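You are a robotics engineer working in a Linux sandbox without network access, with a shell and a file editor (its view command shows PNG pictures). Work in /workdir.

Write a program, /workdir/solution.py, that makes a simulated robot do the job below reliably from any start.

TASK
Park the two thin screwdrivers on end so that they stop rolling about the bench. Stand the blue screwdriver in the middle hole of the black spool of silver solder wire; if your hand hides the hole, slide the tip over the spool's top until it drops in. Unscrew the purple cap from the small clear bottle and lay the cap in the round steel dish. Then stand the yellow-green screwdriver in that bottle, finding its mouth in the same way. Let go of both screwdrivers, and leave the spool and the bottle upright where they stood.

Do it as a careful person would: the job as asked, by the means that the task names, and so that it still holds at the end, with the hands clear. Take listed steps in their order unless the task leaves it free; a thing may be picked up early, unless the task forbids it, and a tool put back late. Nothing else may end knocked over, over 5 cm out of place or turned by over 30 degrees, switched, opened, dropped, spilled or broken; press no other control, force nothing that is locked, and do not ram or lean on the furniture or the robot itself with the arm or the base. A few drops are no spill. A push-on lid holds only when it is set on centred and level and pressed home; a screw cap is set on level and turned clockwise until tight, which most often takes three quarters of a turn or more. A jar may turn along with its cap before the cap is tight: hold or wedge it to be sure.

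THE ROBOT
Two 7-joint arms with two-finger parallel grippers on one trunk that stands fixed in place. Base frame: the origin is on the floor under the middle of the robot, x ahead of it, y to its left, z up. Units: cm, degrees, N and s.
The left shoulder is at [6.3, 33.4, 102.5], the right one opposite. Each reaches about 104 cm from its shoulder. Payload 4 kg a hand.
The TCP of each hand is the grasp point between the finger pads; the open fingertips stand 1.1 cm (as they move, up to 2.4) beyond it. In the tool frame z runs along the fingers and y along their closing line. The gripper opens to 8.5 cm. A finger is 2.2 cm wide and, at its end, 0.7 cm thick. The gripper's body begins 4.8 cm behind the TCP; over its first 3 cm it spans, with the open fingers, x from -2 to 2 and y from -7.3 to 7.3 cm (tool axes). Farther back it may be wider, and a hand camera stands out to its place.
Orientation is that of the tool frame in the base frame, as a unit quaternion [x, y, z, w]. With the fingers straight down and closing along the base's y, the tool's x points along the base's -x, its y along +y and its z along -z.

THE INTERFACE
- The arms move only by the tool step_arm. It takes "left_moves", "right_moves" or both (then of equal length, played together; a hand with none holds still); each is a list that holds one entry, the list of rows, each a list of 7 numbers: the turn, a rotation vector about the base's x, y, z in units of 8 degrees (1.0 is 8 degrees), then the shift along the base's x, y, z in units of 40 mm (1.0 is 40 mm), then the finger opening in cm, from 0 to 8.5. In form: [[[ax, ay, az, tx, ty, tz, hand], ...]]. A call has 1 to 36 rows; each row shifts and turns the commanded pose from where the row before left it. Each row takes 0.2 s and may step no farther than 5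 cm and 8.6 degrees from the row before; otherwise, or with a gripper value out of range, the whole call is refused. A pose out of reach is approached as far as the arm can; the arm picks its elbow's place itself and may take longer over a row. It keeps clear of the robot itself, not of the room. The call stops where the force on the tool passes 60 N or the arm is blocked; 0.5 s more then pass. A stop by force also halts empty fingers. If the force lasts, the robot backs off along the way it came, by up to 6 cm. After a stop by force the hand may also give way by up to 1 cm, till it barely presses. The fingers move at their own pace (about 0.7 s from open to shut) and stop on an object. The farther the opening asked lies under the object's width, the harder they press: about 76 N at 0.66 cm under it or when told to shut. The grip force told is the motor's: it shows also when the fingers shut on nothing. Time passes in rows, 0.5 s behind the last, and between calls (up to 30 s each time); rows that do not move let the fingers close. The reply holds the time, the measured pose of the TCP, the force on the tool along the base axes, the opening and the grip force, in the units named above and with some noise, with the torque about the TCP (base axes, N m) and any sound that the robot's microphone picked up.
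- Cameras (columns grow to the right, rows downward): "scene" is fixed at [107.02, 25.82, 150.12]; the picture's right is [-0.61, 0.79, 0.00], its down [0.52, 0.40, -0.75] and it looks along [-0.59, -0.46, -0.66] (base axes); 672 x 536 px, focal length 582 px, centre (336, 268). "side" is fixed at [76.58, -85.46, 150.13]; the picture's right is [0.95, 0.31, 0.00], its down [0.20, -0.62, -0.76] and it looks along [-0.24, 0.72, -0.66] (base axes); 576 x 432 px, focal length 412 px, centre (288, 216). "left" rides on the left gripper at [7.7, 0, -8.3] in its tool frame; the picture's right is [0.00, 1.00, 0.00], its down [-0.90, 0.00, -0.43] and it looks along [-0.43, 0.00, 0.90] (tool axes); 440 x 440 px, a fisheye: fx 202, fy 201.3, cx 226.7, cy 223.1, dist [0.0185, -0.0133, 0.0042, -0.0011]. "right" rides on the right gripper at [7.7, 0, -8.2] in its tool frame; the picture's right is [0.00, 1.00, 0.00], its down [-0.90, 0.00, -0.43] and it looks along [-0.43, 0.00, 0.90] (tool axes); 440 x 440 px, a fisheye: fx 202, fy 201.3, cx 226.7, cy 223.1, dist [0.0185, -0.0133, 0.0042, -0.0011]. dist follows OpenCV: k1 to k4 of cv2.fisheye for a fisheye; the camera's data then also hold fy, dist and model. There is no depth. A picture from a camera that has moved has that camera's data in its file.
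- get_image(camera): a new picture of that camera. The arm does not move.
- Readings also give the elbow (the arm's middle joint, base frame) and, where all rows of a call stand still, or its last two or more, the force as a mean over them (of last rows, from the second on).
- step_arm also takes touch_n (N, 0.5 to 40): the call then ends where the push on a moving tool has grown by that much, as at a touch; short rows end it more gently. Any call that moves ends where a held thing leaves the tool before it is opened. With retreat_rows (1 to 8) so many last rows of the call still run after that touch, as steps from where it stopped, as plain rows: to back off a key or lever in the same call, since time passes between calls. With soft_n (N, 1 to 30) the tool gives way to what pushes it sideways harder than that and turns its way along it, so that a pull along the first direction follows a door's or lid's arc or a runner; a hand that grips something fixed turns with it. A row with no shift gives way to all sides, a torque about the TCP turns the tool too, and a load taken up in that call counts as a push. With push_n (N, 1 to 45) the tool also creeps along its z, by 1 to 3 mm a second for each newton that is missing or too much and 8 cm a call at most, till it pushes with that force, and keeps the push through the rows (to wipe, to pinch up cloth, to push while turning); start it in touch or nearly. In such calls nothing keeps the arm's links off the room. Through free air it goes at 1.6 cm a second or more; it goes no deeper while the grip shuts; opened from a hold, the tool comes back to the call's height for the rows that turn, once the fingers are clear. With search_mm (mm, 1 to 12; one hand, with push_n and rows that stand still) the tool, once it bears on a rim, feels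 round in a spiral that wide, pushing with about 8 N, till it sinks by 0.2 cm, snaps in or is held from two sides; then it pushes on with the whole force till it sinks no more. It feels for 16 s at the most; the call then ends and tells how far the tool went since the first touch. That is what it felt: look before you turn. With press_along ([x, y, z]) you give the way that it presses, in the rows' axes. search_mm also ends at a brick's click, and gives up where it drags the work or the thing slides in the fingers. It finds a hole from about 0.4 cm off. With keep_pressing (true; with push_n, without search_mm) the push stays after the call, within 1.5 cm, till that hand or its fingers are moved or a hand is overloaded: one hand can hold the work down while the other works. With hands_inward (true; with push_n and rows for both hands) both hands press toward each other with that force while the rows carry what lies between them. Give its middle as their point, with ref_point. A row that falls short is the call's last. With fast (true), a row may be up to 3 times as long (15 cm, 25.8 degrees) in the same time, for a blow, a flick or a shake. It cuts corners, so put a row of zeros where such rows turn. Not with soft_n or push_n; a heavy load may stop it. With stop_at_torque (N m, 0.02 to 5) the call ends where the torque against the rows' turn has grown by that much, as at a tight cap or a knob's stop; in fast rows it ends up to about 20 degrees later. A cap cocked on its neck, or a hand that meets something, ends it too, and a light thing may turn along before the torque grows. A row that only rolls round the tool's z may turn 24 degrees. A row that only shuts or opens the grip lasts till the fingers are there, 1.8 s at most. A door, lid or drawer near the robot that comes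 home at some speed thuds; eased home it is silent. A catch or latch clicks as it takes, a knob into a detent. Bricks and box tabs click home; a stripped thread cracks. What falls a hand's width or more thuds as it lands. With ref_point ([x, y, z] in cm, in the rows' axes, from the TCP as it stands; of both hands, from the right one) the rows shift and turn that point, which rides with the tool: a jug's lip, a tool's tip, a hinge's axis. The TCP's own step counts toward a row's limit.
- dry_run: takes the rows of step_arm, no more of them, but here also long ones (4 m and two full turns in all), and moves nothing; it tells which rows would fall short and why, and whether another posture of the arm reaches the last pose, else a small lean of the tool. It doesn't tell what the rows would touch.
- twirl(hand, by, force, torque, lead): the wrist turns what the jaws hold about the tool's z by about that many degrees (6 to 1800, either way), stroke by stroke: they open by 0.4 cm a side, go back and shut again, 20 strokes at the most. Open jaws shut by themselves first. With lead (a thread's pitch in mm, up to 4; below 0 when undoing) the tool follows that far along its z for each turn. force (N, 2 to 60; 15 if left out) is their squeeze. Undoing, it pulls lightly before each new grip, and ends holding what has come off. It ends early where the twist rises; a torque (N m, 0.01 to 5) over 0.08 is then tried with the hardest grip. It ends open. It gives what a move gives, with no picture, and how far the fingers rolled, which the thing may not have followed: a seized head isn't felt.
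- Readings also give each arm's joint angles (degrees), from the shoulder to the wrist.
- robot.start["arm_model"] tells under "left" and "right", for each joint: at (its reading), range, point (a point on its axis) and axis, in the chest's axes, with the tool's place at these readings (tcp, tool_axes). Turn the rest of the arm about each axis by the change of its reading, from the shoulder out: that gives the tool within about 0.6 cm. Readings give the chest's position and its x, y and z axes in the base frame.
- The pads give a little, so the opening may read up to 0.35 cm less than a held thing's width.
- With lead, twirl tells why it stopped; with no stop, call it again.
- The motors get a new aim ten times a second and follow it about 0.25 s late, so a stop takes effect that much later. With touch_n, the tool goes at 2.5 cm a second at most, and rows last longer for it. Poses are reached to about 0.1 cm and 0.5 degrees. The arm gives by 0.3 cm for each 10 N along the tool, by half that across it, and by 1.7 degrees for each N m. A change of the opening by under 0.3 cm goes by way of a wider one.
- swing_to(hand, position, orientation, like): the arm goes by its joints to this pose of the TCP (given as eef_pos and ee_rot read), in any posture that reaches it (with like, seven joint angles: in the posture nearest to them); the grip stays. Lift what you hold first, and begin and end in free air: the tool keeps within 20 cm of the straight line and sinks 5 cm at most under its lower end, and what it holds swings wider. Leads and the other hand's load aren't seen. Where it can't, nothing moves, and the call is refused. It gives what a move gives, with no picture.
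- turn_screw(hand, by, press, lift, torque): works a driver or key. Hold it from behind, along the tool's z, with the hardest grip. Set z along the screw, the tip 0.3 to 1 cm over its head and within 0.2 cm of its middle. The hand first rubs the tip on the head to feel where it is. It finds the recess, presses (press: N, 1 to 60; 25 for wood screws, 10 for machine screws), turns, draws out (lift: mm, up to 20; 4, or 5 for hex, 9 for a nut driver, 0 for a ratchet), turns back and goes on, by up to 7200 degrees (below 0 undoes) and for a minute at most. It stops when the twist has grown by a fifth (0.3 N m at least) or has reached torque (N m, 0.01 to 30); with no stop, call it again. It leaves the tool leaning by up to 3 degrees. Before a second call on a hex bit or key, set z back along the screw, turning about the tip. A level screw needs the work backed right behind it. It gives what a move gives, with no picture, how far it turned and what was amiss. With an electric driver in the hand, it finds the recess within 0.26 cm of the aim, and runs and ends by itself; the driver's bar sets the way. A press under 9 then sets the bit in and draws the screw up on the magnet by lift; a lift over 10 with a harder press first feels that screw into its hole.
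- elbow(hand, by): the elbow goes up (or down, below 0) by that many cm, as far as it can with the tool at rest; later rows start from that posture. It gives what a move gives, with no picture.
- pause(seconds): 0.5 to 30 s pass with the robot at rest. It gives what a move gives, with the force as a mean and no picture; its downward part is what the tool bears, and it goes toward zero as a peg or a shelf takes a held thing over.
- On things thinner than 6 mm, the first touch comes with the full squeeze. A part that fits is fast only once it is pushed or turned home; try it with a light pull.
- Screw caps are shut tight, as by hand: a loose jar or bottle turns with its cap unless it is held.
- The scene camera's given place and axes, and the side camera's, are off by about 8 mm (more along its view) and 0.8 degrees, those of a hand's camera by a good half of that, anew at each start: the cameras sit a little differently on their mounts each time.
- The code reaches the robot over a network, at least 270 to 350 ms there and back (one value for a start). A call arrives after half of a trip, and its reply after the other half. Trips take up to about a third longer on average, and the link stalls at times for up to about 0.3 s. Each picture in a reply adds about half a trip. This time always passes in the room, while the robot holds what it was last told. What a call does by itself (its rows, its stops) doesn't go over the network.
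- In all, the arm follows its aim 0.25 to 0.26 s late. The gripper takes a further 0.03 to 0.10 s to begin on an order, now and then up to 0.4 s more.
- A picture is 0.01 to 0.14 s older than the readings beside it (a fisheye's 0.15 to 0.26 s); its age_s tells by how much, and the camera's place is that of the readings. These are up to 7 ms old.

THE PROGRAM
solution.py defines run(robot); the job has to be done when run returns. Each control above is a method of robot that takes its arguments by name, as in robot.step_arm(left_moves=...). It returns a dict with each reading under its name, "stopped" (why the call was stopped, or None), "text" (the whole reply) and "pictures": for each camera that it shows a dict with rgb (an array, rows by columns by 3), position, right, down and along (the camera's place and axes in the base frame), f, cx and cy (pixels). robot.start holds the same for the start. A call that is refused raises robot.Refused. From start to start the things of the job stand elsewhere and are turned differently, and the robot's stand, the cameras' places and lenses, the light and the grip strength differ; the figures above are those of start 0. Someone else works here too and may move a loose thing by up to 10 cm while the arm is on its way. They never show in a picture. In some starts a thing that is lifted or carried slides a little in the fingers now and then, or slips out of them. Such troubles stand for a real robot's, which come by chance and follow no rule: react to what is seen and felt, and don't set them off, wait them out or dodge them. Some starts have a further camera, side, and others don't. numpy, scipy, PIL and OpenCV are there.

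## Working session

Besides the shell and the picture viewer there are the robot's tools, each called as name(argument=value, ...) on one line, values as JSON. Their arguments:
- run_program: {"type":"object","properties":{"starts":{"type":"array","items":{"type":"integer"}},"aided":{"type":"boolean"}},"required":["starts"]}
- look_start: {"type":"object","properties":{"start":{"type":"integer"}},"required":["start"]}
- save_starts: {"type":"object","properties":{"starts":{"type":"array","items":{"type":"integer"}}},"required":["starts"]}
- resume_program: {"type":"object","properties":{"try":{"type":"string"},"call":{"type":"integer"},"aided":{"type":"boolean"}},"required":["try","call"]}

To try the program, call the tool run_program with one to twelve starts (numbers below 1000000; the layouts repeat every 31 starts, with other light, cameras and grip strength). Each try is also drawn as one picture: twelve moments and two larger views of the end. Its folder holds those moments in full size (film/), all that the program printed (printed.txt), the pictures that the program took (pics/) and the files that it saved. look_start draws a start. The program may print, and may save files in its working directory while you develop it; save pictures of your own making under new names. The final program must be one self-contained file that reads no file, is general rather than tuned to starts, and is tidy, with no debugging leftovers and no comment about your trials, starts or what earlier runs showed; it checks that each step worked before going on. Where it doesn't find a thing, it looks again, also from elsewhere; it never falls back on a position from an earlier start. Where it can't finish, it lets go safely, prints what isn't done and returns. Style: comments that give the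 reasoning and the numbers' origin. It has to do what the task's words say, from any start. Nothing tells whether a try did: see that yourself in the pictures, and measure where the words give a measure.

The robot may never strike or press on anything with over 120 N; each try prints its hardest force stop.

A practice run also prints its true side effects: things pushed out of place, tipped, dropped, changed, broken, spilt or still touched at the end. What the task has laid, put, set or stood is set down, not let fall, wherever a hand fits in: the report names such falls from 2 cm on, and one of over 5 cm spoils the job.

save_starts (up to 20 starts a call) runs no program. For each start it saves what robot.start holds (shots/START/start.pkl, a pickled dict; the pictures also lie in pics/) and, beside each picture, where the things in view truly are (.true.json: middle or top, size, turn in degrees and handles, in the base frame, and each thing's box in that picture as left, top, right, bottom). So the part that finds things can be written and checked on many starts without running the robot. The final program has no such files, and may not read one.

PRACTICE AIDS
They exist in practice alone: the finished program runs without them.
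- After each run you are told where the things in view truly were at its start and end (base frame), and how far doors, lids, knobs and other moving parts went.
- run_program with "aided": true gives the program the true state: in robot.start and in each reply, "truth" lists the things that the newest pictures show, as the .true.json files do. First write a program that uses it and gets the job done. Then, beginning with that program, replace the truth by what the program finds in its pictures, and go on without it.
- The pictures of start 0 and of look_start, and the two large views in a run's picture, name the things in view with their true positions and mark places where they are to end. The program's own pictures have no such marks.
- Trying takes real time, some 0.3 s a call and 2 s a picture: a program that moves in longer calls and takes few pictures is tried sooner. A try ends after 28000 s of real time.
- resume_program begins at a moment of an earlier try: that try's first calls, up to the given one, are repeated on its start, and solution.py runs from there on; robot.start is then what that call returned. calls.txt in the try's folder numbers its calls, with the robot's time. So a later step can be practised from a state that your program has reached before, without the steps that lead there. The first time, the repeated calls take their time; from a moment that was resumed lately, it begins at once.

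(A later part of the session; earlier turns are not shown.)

View /workdir/pics/a.png

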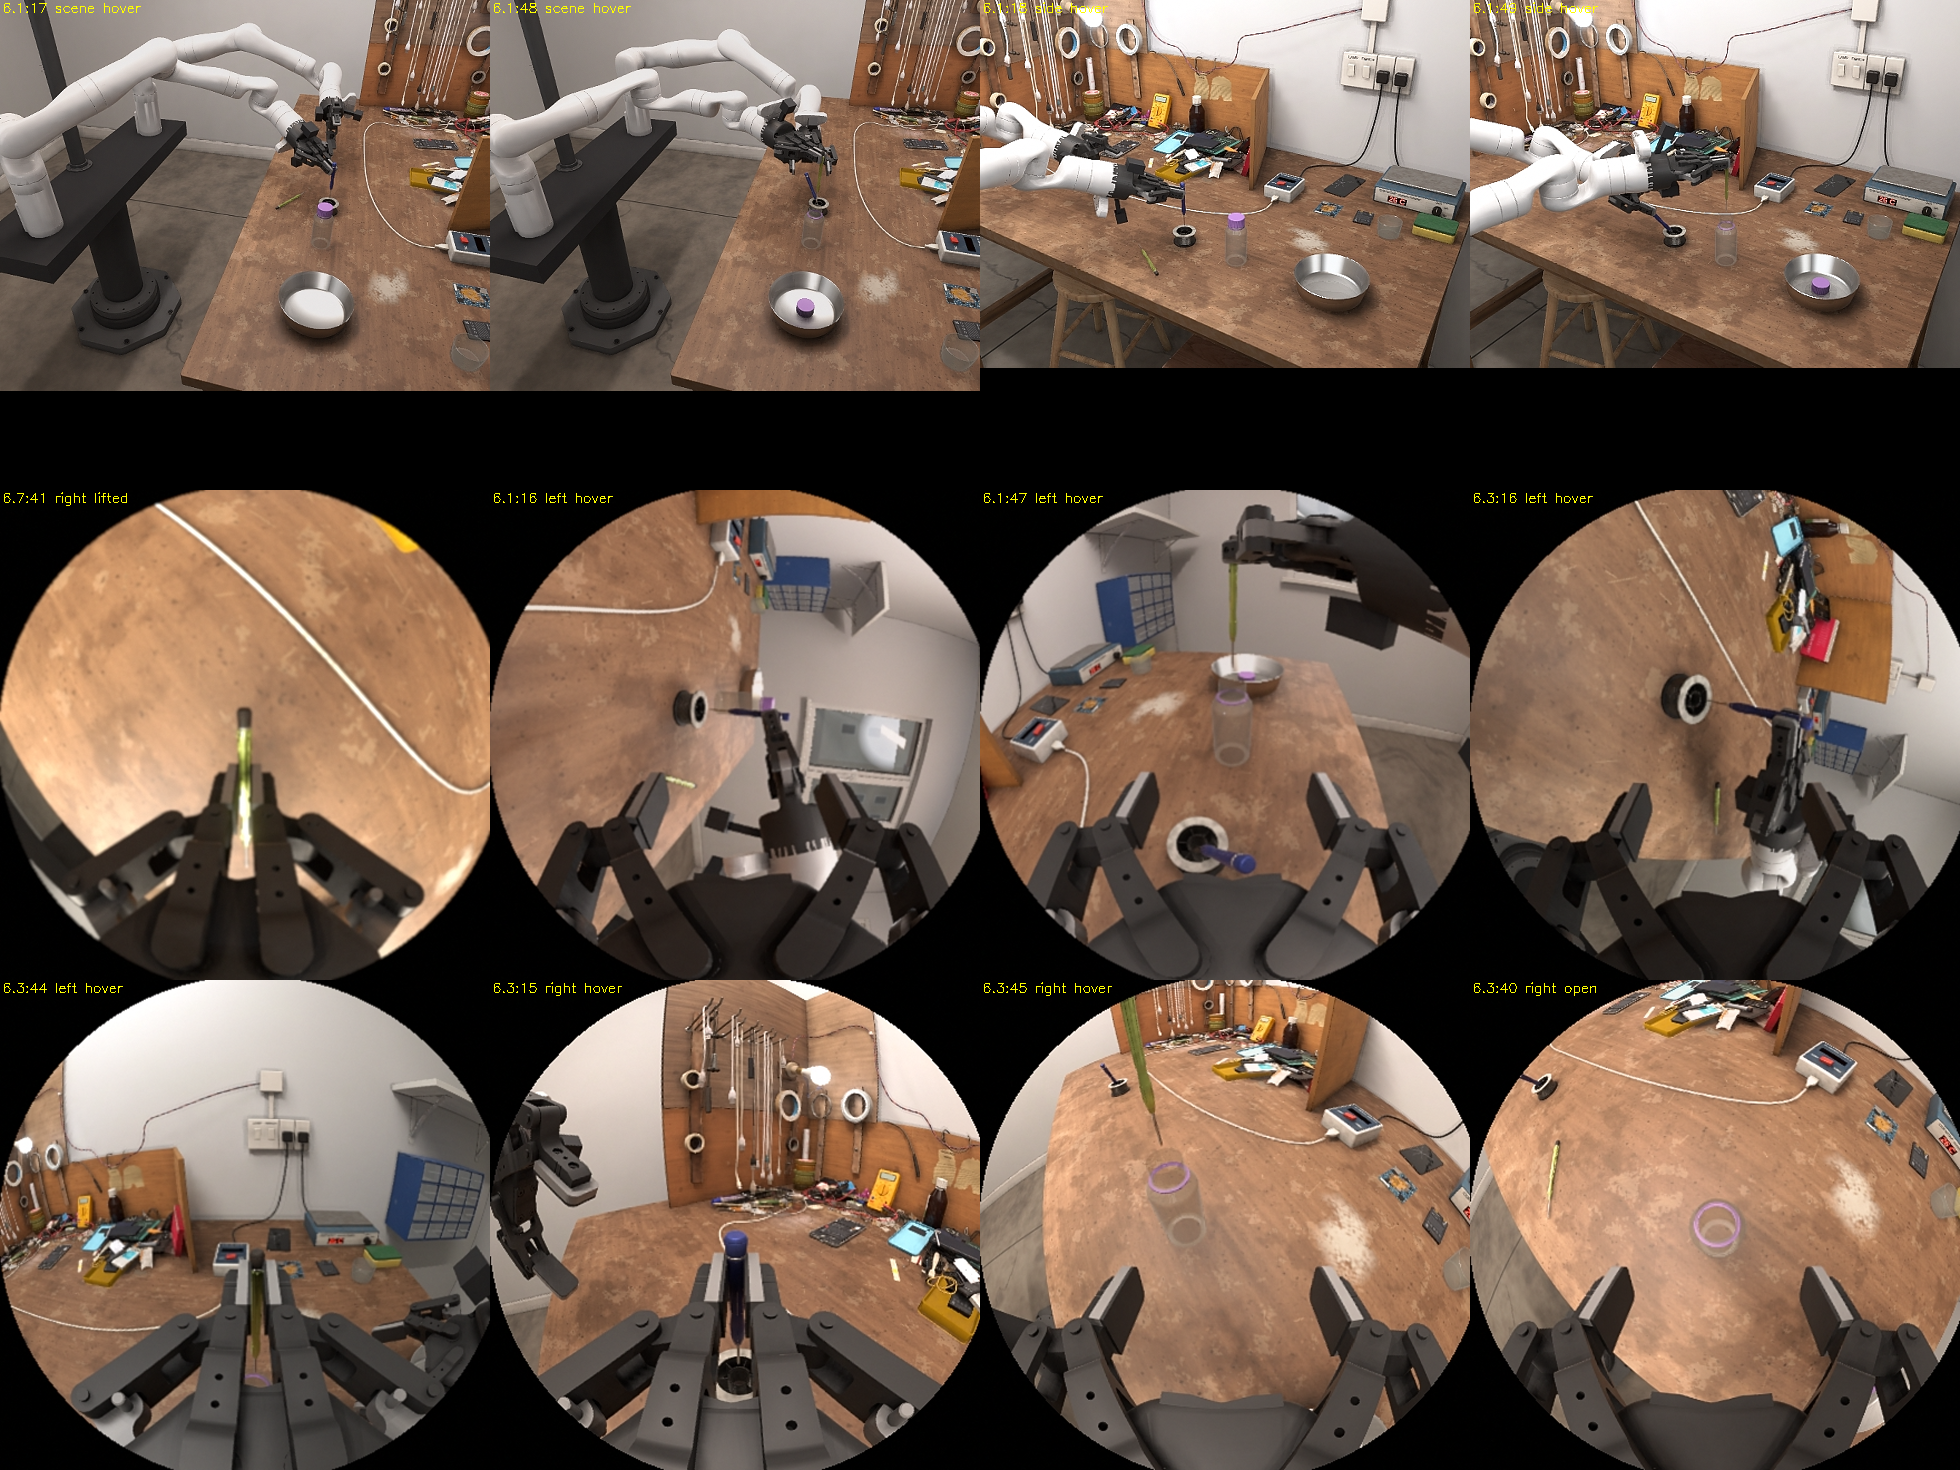

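```bash
cd /workdir && ls -la . src dev runs shots | head -120 && wc -l src/*.py dev/*.py
```

```text
.:
total 84
drwxr-xr-x  8 agent agent  4096 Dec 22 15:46 .
drwxr-xr-x 22 root  root   4096 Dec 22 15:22 ..
drwxr-xr-x  2 agent agent  4096 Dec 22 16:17 dev
drwxr-xr-x  2 agent agent  4096 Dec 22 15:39 pics
drwxr-xr-x 12 agent agent  4096 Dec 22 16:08 runs
drwxr-xr-x 22 agent agent  4096 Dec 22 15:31 shots
-rw-r--r--  1 agent agent 52782 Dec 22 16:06 solution.py
drwxr-xr-x  2 agent agent  4096 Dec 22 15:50 src
drwxr-xr-x  3 agent agent  4096 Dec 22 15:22 start0

dev:
total 44
drwxr-xr-x 2 agent agent 4096 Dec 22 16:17 .
drwxr-xr-x 8 agent agent 4096 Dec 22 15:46 ..
-rw-r--r-- 1 agent agent 5658 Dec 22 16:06 aided1.py
-rw-r--r-- 1 agent agent 3079 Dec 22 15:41 base.py
-rw-r--r-- 1 agent agent 1220 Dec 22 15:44 cam.py
-rw-r--r-- 1 agent agent  773 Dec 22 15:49 lib.py
-rw-r--r-- 1 agent agent  568 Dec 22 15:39 mont.py
-rw-r--r-- 1 agent agent 2256 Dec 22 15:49 plantest.py
-rw-r--r-- 1 agent agent  924 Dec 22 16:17 show.py
-rw-r--r-- 1 agent agent 2432 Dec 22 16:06 trace.py

runs:
total 48
drwxr-xr-x 12 agent agent 4096 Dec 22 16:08 .
drwxr-xr-x  8 agent agent 4096 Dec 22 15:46 ..
drwxr-xr-x  4 agent agent 4096 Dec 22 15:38 002_start0
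drwxr-xr-x  4 agent agent 4096 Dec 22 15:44 003_start0
drwxr-xr-x  4 agent agent 4096 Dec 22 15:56 004_start0
drwxr-xr-x  4 agent agent 4096 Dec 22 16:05 005_start0
drwxr-xr-x  4 agent agent 4096 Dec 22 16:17 006_start1
drwxr-xr-x  4 agent agent 4096 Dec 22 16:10 006_start2
drwxr-xr-x  4 agent agent 4096 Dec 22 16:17 006_start3
drwxr-xr-x  4 agent agent 4096 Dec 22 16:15 006_start4
drwxr-xr-x  4 agent agent 4096 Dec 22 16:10 006_start5
drwxr-xr-x  4 agent agent 4096 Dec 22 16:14 006_start7

shots:
total 88
drwxr-xr-x 22 agent agent 4096 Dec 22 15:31 .
drwxr-xr-x  8 agent agent 4096 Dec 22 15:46 ..
drwxr-xr-x  3 agent agent 4096 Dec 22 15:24 0
drwxr-xr-x  3 agent agent 4096 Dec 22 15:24 1
drwxr-xr-x  3 agent agent 4096 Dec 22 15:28 10
drwxr-xr-x  3 agent agent 4096 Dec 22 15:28 11
drwxr-xr-x  3 agent agent 4096 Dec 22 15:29 12
drwxr-xr-x  3 agent agent 4096 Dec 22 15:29 13
drwxr-xr-x  3 agent agent 4096 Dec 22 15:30 14
drwxr-xr-x  3 agent agent 4096 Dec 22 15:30 15
drwxr-xr-x  3 agent agent 4096 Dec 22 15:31 16
drwxr-xr-x  3 agent agent 4096 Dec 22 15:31 17
drwxr-xr-x  3 agent agent 4096 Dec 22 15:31 18
drwxr-xr-x  3 agent agent 4096 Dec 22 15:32 19
drwxr-xr-x  3 agent agent 4096 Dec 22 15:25 2
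drwxr-xr-x  3 agent agent 4096 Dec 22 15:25 3
drwxr-xr-x  3 agent agent 4096 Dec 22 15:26 4
drwxr-xr-x  3 agent agent 4096 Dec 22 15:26 5
drwxr-xr-x  3 agent agent 4096 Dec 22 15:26 6
drwxr-xr-x  3 agent agent 4096 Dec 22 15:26 7
drwxr-xr-x  3 agent agent 4096 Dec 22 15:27 8
drwxr-xr-x  3 agent agent 4096 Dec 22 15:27 9

src:
total 68
drwxr-xr-x 2 agent agent  4096 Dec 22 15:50 .
drwxr-xr-x 8 agent agent  4096 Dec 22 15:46 ..
-rw-r--r-- 1 agent agent  2681 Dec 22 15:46 10_head.py
-rw-r--r-- 1 agent agent  1245 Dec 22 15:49 15_things.py
-rw-r--r-- 1 agent agent  9208 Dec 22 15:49 20_arm.py
-rw-r--r-- 1 agent agent  8378 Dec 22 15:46 30_camera.py
-rw-r--r-- 1 agent agent 16889 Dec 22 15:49 50_plan.py
-rw-r--r-- 1 agent agent  6291 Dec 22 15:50 60_body.py
   89 src/10_head.py
   22 src/15_things.py
  198 src/20_arm.py
  176 src/30_camera.py
  308 src/50_plan.py
  126 src/60_body.py
   87 dev/aided1.py
   57 dev/base.py
   19 dev/cam.py
   14 dev/lib.py
   14 dev/mont.py
   26 dev/plantest.py
   13 dev/show.py
   33 dev/trace.py
 1182 total
```

```bash
cd /workdir && cat src/10_head.py src/15_things.py src/20_arm.py
```

```text
"""Park two screwdrivers on end: the blue one in the solder spool, the yellow-green one in the bottle.

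Plan
  1. Calibrate all cameras against each other on the grain of the bench, which also gives its height.
  2. Pick the blue screwdriver up by the end of its handle, turn it upright, measure it in the hand
     with the other hand's camera and lower it into the spool's middle hole until it stands.
  3. Hold the bottle with one hand, unscrew the cap in strokes with the other, lay the cap in the dish.
  4. Stand the yellow-green screwdriver in the bottle as in 2.
Everything is looked at again just before it is touched, since it may have been moved, and each step
is checked in new pictures before the next one begins.

Units are cm, degrees and N, in the base frame unless tool axes are named.
"""
import itertools
from collections import namedtuple

import cv2
import numpy as np
from scipy.optimize import least_squares
from scipy.spatial.transform import Rotation

HANDS = ("left", "right")
OTHER = {"left": "right", "right": "left"}
UP = np.array([0.0, 0.0, 1.0])


class Setback(Exception):
    """A step did not work out; the caller looks again and tries anew."""


# ---------------------------------------------------------------------------------------- geometry

def unit(v):
    v = np.asarray(v, float)
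    return v / np.maximum(np.linalg.norm(v, axis=-1, keepdims=True), 1e-12)


def norm(v):
    return np.linalg.norm(v, axis=-1)


def axis_turn(axis, degrees):
    """Rotation matrices about the x (0), y (1) or z (2) axis, for one angle or an array of them."""
    angle = np.radians(np.asarray(degrees, float))
    i, j = (axis + 1) % 3, (axis + 2) % 3
    m = np.zeros(angle.shape + (3, 3))
    m[..., axis, axis] = 1.0
    m[..., i, i] = m[..., j, j] = np.cos(angle)
    m[..., j, i] = np.sin(angle)
    m[..., i, j] = -np.sin(angle)
    return m


def rot_x(degrees):
    return axis_turn(0, degrees)


def rot_y(degrees):
    return axis_turn(1, degrees)


def rot_z(degrees):
    return axis_turn(2, degrees)


def turn_between(r_from, r_to):
    """The rotation vector, in degrees, that takes one orientation to another."""
    return Rotation.from_matrix(r_to @ r_from.T).as_rotvec(degrees=True)


def turned(rotvec):
    return Rotation.from_rotvec(rotvec, degrees=True).as_matrix()


def heading(v):
    return float(np.degrees(np.arctan2(v[1], v[0])))


def level(degrees):
    return np.array([np.cos(np.radians(degrees)), np.sin(np.radians(degrees)), 0.0])


def at_height(point, z):
    return np.array([point[0], point[1], z], float)


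def angle_between(a, b):
    return float(np.degrees(np.arccos(np.clip(unit(a) @ unit(b), -1.0, 1.0))))


# -------------------------------------------------------------------------------------- the things
# Sizes of the parts, as listed for them or measured in calibrated close-ups.

# `colour_span` is the coloured part of the handle and `grip_at` the place for the pads, both counted
# from the butt. The yellow-green one stands only 2.3 cm out of the bottle, so it is held very high.
Driver = namedtuple("Driver", "name length radius colour_span grip_at holder")
BLUE = Driver("blue screwdriver", 11.2, 0.52, (0.0, 8.2), 2.2, "spool")
GREEN = Driver("yellow-green screwdriver", 13.5, 0.40, (0.8, 10.1), 1.7, "bottle")

SPOOL_RADIUS, SPOOL_RING_INSIDE, SPOOL_HOLE, SPOOL_HEIGHT = 2.7, 1.8, 0.75, 2.9
BOTTLE_RADIUS, BOTTLE_SHOULDER, BOTTLE_NECK, BOTTLE_MOUTH, BOTTLE_HEIGHT = 2.4, 8.3, 1.55, 1.3, 11.2
CAP_RADIUS, CAP_HEIGHT, CAP_TOP = 1.8, 1.9, 11.5
DISH_RADIUS, DISH_FLOOR_RADIUS, DISH_HEIGHT = 7.4, 5.5, 4.3
HOLDER_HEIGHT = {"spool": SPOOL_HEIGHT, "bottle": BOTTLE_HEIGHT}
HOLDER_BORE = {"spool": SPOOL_HOLE, "bottle": BOTTLE_MOUTH}

# What the hands can reach at bench height; things are searched for here.
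WORK_X, WORK_Y = (38.0, 102.0), (-78.0, 62.0)

Rod = namedtuple("Rod", "butt axis")  # a screwdriver's pose; the axis points at its tip


# ------------------------------------------------------------------------------- the arms and hands

class Pose(namedtuple("Pose", "p r")):
    """Place and axes of a TCP; both may carry a leading axis for many poses at once."""

    def points(self, local):
        return self.p[..., None, :] + np.asarray(local, float) @ np.swapaxes(self.r, -1, -2)

    def point(self, local):
        return self.p + self.r @ np.asarray(local, float)

    def shifted(self, by):
        return Pose(self.p + by, self.r)

    def backed(self, distance):
        return Pose(self.p - distance * self.r[..., 2], self.r)

    def swung(self, turn, pivot):
        return Pose(pivot + turn @ (self.p - pivot), turn @ self.r)

    def pick(self, index):
        return Pose(self.p[index], self.r[index])


def pose_with(r, local, world):
    """The pose with axes r that puts a point given in tool axes at a point of the room."""
    return Pose(world - (r @ np.asarray(local, float)[..., None])[..., 0], r)


HALF_TURN = np.diag([-1.0, -1.0, 1.0])
CAMERA_IN_TOOL = np.array([7.7, 0.0, -8.25])
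CAMERA_AXES_IN_TOOL = np.array([[0, 1, 0], [-0.9026, 0, -0.4304], [-0.4304, 0, 0.9026]]).T
OPEN = 8.5
FINGER_HALF_WIDTH, FINGER_THICKNESS = 1.1, 0.7


def leaning(azimuth, lean, spin=0.0, roll=0.0):
    """Tool axes for fingers that point down, then `lean` toward `azimuth`.

    With spin 0 they close level and the camera is on the upper side, with 180 on the lower side.
    `roll` tips the whole hand about the level line along the azimuth.
    """
    return rot_z(azimuth) @ rot_x(roll) @ rot_y(180 - np.asarray(lean)) @ HALF_TURN @ rot_z(spin)


def fingertip_reach(gap):
    """The fingers swing on 5.7 cm links: their tips stand 1.1 cm beyond the TCP when open, 2.4 shut."""
    return np.sqrt(5.7 ** 2 - (gap / 2 - 0.6) ** 2) - 3.3


def gripper_boxes(gap):
    """Corners of the parts that the hand's own camera sees, in tool axes, about 0.2 cm oversize."""
    tip, half = fingertip_reach(gap), gap / 2
    boxes = [list(itertools.product((-2.2, 2.2), (-4, 0, 4), (-6.5, -4.6)))]
    for side in (-1, 1):
        inner = side * (half - 0.15)
        boxes.append(list(itertools.product((-1.3, 1.3), (inner, side * (half + 1.5)), (tip - 4, tip + 0.2))))
        boxes.append(list(itertools.product((-2, 2), (inner, side * (half + 3.2)), [tip - 3.7]))
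                     + list(itertools.product((-2.2, 2.2), (side * 0.5, side * 7.3), [-6.2])))
    return [np.array(box, float) for box in boxes]


def hand_balls(gap):
    """The hand as balls (x, y, z, radius) in tool axes, from the data sheet and pictures of it.

    The first FINGER_BALLS of them are the fingers.
    """
    tip, half = fingertip_reach(gap), gap / 2
    fingers = [(0, side * (half + 0.55), tip - back, 1.15) for back in (0.9, 2.6) for side in (-1, 1)]
    links = [ball for side in (-1, 1)
             for ball in ((0, side * (half + 1.5), tip - 5.4, 1.9), (0, side * 4.7, -6.9, 2.3))]
    camera = [(8.0, 0, -9.5, 2.1), (5.0, 0, -11.3, 1.5), (5.9, 2.5, -14.4, 2.5), (5.9, -2.5, -14.4, 2.5)]
    body = [(0, 0, -7.4, 2.6), (-3.8, 0, -9.2, 2.2), (-3.8, 0, -10.8, 2.2)]
    wrist = [(0, 0, z, 4.1) for z in (-12.0, -15.5, -19.0, -23.0)] + [(0, 0, z, 5.0) for z in (-27.0, -31.0)]
    return np.array(fingers + links + camera + body + wrist, float)


FINGER_BALLS = 4


class Arm:
    """An arm with its elbow straight up (joint 3 at zero), which has a closed-form inverse.

    The controller lets the elbow swing, which only adds freedom: what is in reach here is in
    reach for it.
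    """

    def __init__(self, model, chest):
        joints = np.array(model["point"]) + chest
        self.side = np.sign(joints[0, 1] - chest[1])  # the right arm is the left one's mirror image
        self.shoulder = at_height(joints[0], joints[1, 2])
        self.upper = norm(joints[3] - joints[1])
        self.fore = norm(joints[5] - joints[3])
        self.hand = norm(np.array(model["tcp"]) + chest - joints[5])
        self.limits = np.array(model["range"])[:, 1]
        self.stretch = self.upper + self.fore - 0.5  # keeps the elbow bent by 13 degrees

    def wrist(self, pose):
        return pose.p - self.hand * pose.r[..., 2]

    def _upper_arm(self, wrist):
        """Heading, shoulder pitch and elbow bend that bring the wrist to a point."""
        w = wrist - self.shoulder
        d = norm(w)
        bend = np.arccos(np.clip((d * d - self.upper ** 2 - self.fore ** 2) / (2 * self.upper * self.fore), -1, 1))
        pitch = np.arccos(w[..., 2] / d) - np.arctan2(self.fore * np.sin(bend), self.upper + self.fore * np.cos(bend))
        return np.degrees(np.arctan2(w[..., 1], w[..., 0])), np.degrees(pitch), np.degrees(bend)

    def forearm_axes(self, wrist):
        yaw, pitch, bend = self._upper_arm(wrist)
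        return rot_z(yaw) @ rot_y(pitch + bend)

    def tool_axes(self, wrist, wrist_joints):
        a, b, c = np.moveaxis(wrist_joints, -1, 0)
        return self.forearm_axes(wrist) @ rot_z(self.side * a) @ rot_y(b) @ rot_z(self.side * c) @ HALF_TURN

    def joints(self, pose):
        wrist = self.wrist(pose)
        yaw, pitch, bend = self._upper_arm(wrist)
        m = np.swapaxes(self.forearm_axes(wrist), -1, -2) @ pose.r @ HALF_TURN
        return np.stack([-self.side * yaw, pitch, 0 * yaw, bend,
                         self.side * np.degrees(np.arctan2(m[..., 1, 2], m[..., 0, 2])),
                         np.degrees(np.arccos(np.clip(m[..., 2, 2], -1, 1))),
                         self.side * np.degrees(np.arctan2(m[..., 2, 1], -m[..., 2, 0]))], -1)

    def slack(self, pose):
        """How far a pose lies inside the arm's range, in cm of stretch or tens of degrees.

        The wrist stays bent by 20 degrees or more, since it flips over when it goes straight.
        """
        q = np.abs(self.joints(pose))
        to_limits = (self.limits - 5 - q).min(-1)
        return np.minimum(self.stretch - norm(self.wrist(pose) - self.shoulder),
                          np.minimum(to_limits, q[..., 5] - 20) / 10)

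    def drawn_in(self, pose):
        """Shift poses toward the shoulder as far as needed for the arm to reach them."""
        w = self.wrist(pose) - self.shoulder
        return pose.shifted(-unit(w) * np.maximum(norm(w) - self.stretch + 0.05, 0)[..., None])

    def balls(self, pose, gap, load=None, elbow=None):
        """Centres and radii of the balls that cover the hand, its load, the forearm and upper arm."""
        local = hand_balls(gap) if load is None else np.vstack([hand_balls(gap), load])
        wrist = self.wrist(pose)
        if elbow is None:
            elbow = wrist - self.fore * self.forearm_axes(wrist)[..., 2]
        limb = [wrist + share * (elbow - wrist) for share in (0.2, 0.4, 0.6, 0.8, 1.0)]
        limb += [elbow + share * (self.shoulder - elbow) for share in (0.2, 0.4)]
        centres = np.concatenate([pose.points(local[:, :3]), np.stack(limb, -2)], -2)
        return centres, np.append(local[:, 3], [5, 5.5, 6, 7, 8, 7, 7])


def ball_gap(a, b):
    """The least distance between two sets of balls; the first may hold many poses."""
    return (norm(a[0][..., :, None, :] - b[0]) - a[1][:, None] - b[1]).min((-1, -2))


class Room:
    """What must not be hit: the bench, and the things on it as posts (x, y, radius, top)."""

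    def __init__(self, bench, things, without=()):
        self.bench = bench
        self.things = {name: place for name, place in things.items() if name not in without}
        posts = [(0.0, 0.0, 8.0, 200.0)]  # the robot's mast
        for name, place in self.things.items():
            posts += self._posts(name, place)
        self.posts = np.array(posts)

    def without(self, *names):
        return Room(self.bench, self.things, names)

    def _posts(self, name, place):
        if isinstance(name, Driver):
            points = place.butt + np.linspace(0.3, name.length, 10)[:, None] * place.axis
            return [(x, y, 0.7, z + 0.6) for x, y, z in points]
        if name == "dish":
            return [(*(place + radius * level(a))[:2], 0.5, self.bench + height) for a in range(0, 360, 15)
                    for radius, height in ((DISH_RADIUS - 0.2, DISH_HEIGHT), (DISH_RADIUS - 1.1, DISH_HEIGHT / 2))]
        if name == "bottle":
            return [(*place[:2], BOTTLE_RADIUS, self.bench + 9.0), (*place[:2], CAP_RADIUS, self.bench + CAP_TOP)]
        if name == "cap":
            return [(*place[:2], 2.1, place[2] + 1.0)]
        return [(*place[:2], SPOOL_RADIUS, self.bench + SPOOL_HEIGHT)]

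    def distance(self, points):
        """From points to the nearest post."""
        aside = np.hypot(points[..., None, 0] - self.posts[:, 0], points[..., None, 1] - self.posts[:, 1])
        aside -= self.posts[:, 2]
        above = points[..., None, 2] - self.posts[:, 3]
        outside = np.hypot(np.maximum(aside, 0), np.maximum(above, 0))
        return (outside + np.minimum(np.maximum(aside, above), 0)).min(-1)

    def clearance(self, balls, fingers_on_bench=False):
        centres, radii = balls
        floor = (centres[..., 2] - radii - self.bench)[..., FINGER_BALLS * fingers_on_bench:]
        return np.minimum((self.distance(centres) - radii).min(-1), floor.min(-1))
```

```bash
cd /workdir && cat src/30_camera.py
```

```text
# ----------------------------------------------------------------------------------------- cameras

class View:
    """One picture with its camera. `errors` holds each camera's mounting error once it is known."""

    def __init__(self, name, picture, errors, gap=8.5):
        self.name, self.errors, self.gap = name, errors, gap
        self.rgb = np.asarray(picture["rgb"])[..., :3].astype(np.float32)
        self.given_origin = np.array(picture["position"], float)
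        axes = np.column_stack([picture["right"], picture["down"], picture["along"]])
        self.given_axes = Rotation.from_matrix(axes).as_matrix()
        self.focal = np.array([picture["f"], picture.get("fy", picture["f"])], float)
        self.centre = np.array([picture["cx"], picture["cy"]], float)
        self.fisheye = picture.get("model") == "fisheye"
        self.dist = np.array(picture.get("dist", np.zeros(4)), float)
        self.usable = self._usable_pixels()

    def frame(self, error=None):
        """The camera's place and axes, corrected by a shift (cm) and a turn (degrees) in its own axes."""
        error = self.errors.get(self.name, np.zeros(6)) if error is None else error
        return self.given_origin + self.given_axes @ error[:3], self.given_axes @ turned(error[3:])

    @property
    def origin(self):
        return self.frame()[0]

    def _bend(self, theta):
        k, t2 = self.dist, theta * theta
        return 1 + t2 * (k[0] + t2 * (k[1] + t2 * (k[2] + t2 * k[3])))

    def _pixels(self, local):
        if self.fisheye:
            r = np.hypot(local[..., 0], local[..., 1]) + 1e-9
            theta = np.minimum(np.arctan2(r, local[..., 2]), 1.5)
            scale = theta * self._bend(theta) / r
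        else:
            scale = 1 / np.maximum(local[..., 2], 1e-3)
        return self.centre + self.focal * local[..., :2] * scale[..., None]

    def project(self, points):
        origin, axes = self.frame()
        return self._pixels((points - origin) @ axes)

    def local_rays(self, pixels):
        xy = (pixels - self.centre) / self.focal
        if not self.fisheye:
            return unit(np.concatenate([xy, np.ones_like(xy[..., :1])], -1))
        bent = norm(xy)[..., None] + 1e-9
        theta = bent
        for _ in range(5):
            theta = bent / self._bend(theta)
        return np.concatenate([xy / bent * np.sin(theta), np.cos(theta)], -1)

    def rays(self, pixels):
        return self.local_rays(pixels) @ self.frame()[1].T

    def pixel_size(self, point):
        return float(norm(point - self.origin) / self.focal[0])

    def _usable_pixels(self):
        """A hand camera shows nothing outside its image circle or behind its own gripper."""
        usable = np.zeros(self.rgb.shape[:2], np.uint8)
        usable[2:-2, 2:-2] = 1
        if self.name in HANDS:
            rows, cols = np.indices(usable.shape)
            usable[np.hypot(cols - self.centre[0], rows - self.centre[1]) > 1.08 * self.focal[0]] = 0
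            for box in gripper_boxes(self.gap):
                outline = self._pixels((box - CAMERA_IN_TOOL) @ CAMERA_AXES_IN_TOOL)
                cv2.fillConvexPoly(usable, cv2.convexHull(outline.astype(np.int32)), 0)
        return usable

    def sample(self, points):
        """Colours at a 2-D array of points, and whether each of them is in sight."""
        uv = self.project(points).astype(np.float32)
        colours = cv2.remap(self.rgb, uv[..., 0], uv[..., 1], cv2.INTER_LINEAR)
        return colours, cv2.remap(self.usable, uv[..., 0], uv[..., 1], cv2.INTER_NEAREST) > 0


def level_grid(x_range, y_range, z, step):
    """Points of a level plane; rows run along x and columns along y."""
    x, y = np.meshgrid(np.arange(*x_range, step), np.arange(*y_range, step), indexing="ij")
    return np.stack([x, y, np.full_like(x, z)], -1)


def meet_height(origin, rays, z):
    return origin + rays * ((z - origin[..., 2]) / rays[..., 2])[..., None]


def blur(image, sigma):
    return cv2.GaussianBlur(image.astype(np.float32), (0, 0), sigma)


def peak_offset(before, at, after):
    """Where a parabola through three samples peaks, in samples from the middle one."""
    return 0.5 * (before - after) / np.minimum(before - 2 * at + after, -1e-9)


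def is_wood(colours):
    """The bench is a warm brown: red well above blue, green between them."""
    r, g, b = np.moveaxis(colours, -1, 0)
    return (r > 1.3 * b) & (r > 1.08 * g) & (g > b) & (r > 45)


def grain_matches(views, z, search, step=0.15, half=14):
    """Find the same patches of wood grain in pairs of views, both laid flat on the plane at height z.

    Returns the two views' indices and the two rays in their cameras' axes for each match.
    """
    grid = level_grid(WORK_X, WORK_Y, z, step)
    span = int(search / step)
    flats = []
    for view in views:
        colours, seen = view.sample(grid)
        sight = grid - view.origin
        # A pixel's footprint grows with distance and slant; beyond 0.45 cm the grain is gone.
        sharp = norm(sight) ** 2 / np.abs(sight[..., 2]) / view.focal[0] < 0.45
        grey = np.log(colours.sum(-1) + 30)
        good = cv2.erode((seen & sharp & is_wood(blur(colours, 1.5))).astype(np.uint8),
                         np.ones((2 * half + 1,) * 2, np.uint8))
        flats.append((blur(grey, 1.0) - blur(grey, 4.0), good > 0))
    edge = half + span
    spots = np.zeros(grid.shape[:2], bool)
    spots[edge:-edge:half + 4, edge:-edge:half + 4] = True
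    first, second, rays_a, rays_b = [], [], [], []
    for a, b in itertools.combinations(range(len(views)), 2):
        shared = np.argwhere(spots & flats[a][1] & flats[b][1])
        pairs = []
        for i, j in shared[::max(1, len(shared) // 70)]:
            patch = flats[a][0][i - half:i + half + 1, j - half:j + half + 1]
            area = flats[b][0][i - edge:i + edge + 1, j - edge:j + edge + 1]
            fit = cv2.matchTemplate(area, patch, cv2.TM_CCOEFF_NORMED)
            u, v = np.unravel_index(fit.argmax(), fit.shape)
            if fit[u, v] > 0.6 and 0 < u < 2 * span and 0 < v < 2 * span:
                shift = [u - span + peak_offset(*fit[u - 1:u + 2, v]),
                         v - span + peak_offset(*fit[u, v - 1:v + 2]), 0]
                pairs.append((grid[i, j], grid[i, j] + step * np.array(shift)))
        if pairs:
            pairs = np.array(pairs)
            first += [a] * len(pairs)
            second += [b] * len(pairs)
            rays_a += list(views[a].local_rays(views[a].project(pairs[:, 0])))
            rays_b += list(views[b].local_rays(views[b].project(pairs[:, 1])))
    return np.array(first, int), np.array(second, int), np.array(rays_a), np.array(rays_b)


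def calibrate(views, errors, z):
    """Fit each camera's mounting error and the bench's height so that all views agree on the grain.

    The hands' poses are exact, so views from differently turned hands pin the errors down.
    Fills `errors`; returns the height and the median disagreement that is left, both in cm.
    """
    names = sorted({view.name for view in views})
    # The data sheet's errors: 0.8 cm and 0.8 degrees for fixed cameras, a good half on a hand.
    spread = np.repeat([0.5 if name in HANDS else 0.9 for name in names], 6)
    x = np.append(np.concatenate([errors.get(name, np.zeros(6)) for name in names]), z)
    for search, tolerance in ((4.0, 0.3), (0.8, 0.05)):
        first, second, rays_a, rays_b = grain_matches(views, x[-1], search)
        if len(first) < 50:
            raise Setback("too little of the bench is in sight to calibrate the cameras")

        def disagreement(x):
            frames = [view.frame(x[:-1].reshape(-1, 6)[names.index(view.name)]) for view in views]
            origins, axes = (np.array(part) for part in zip(*frames))
            a, b = (meet_height(origins[k], np.einsum("nij,nj->ni", axes[k], rays), x[-1])
                    for k, rays in ((first, rays_a), (second, rays_b)))
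            return (a - b)[:, :2]

        def residuals(x):
            return np.concatenate([disagreement(x).ravel(), 0.03 * x[:-1] / spread])

        x = least_squares(residuals, x, loss="soft_l1", f_scale=tolerance, max_nfev=20).x
        x = least_squares(residuals, x, loss="cauchy", f_scale=tolerance, max_nfev=20).x
        errors.update(zip(names, x[:-1].reshape(-1, 6)))
    return float(x[-1]), float(np.median(norm(disagreement(x))))
```

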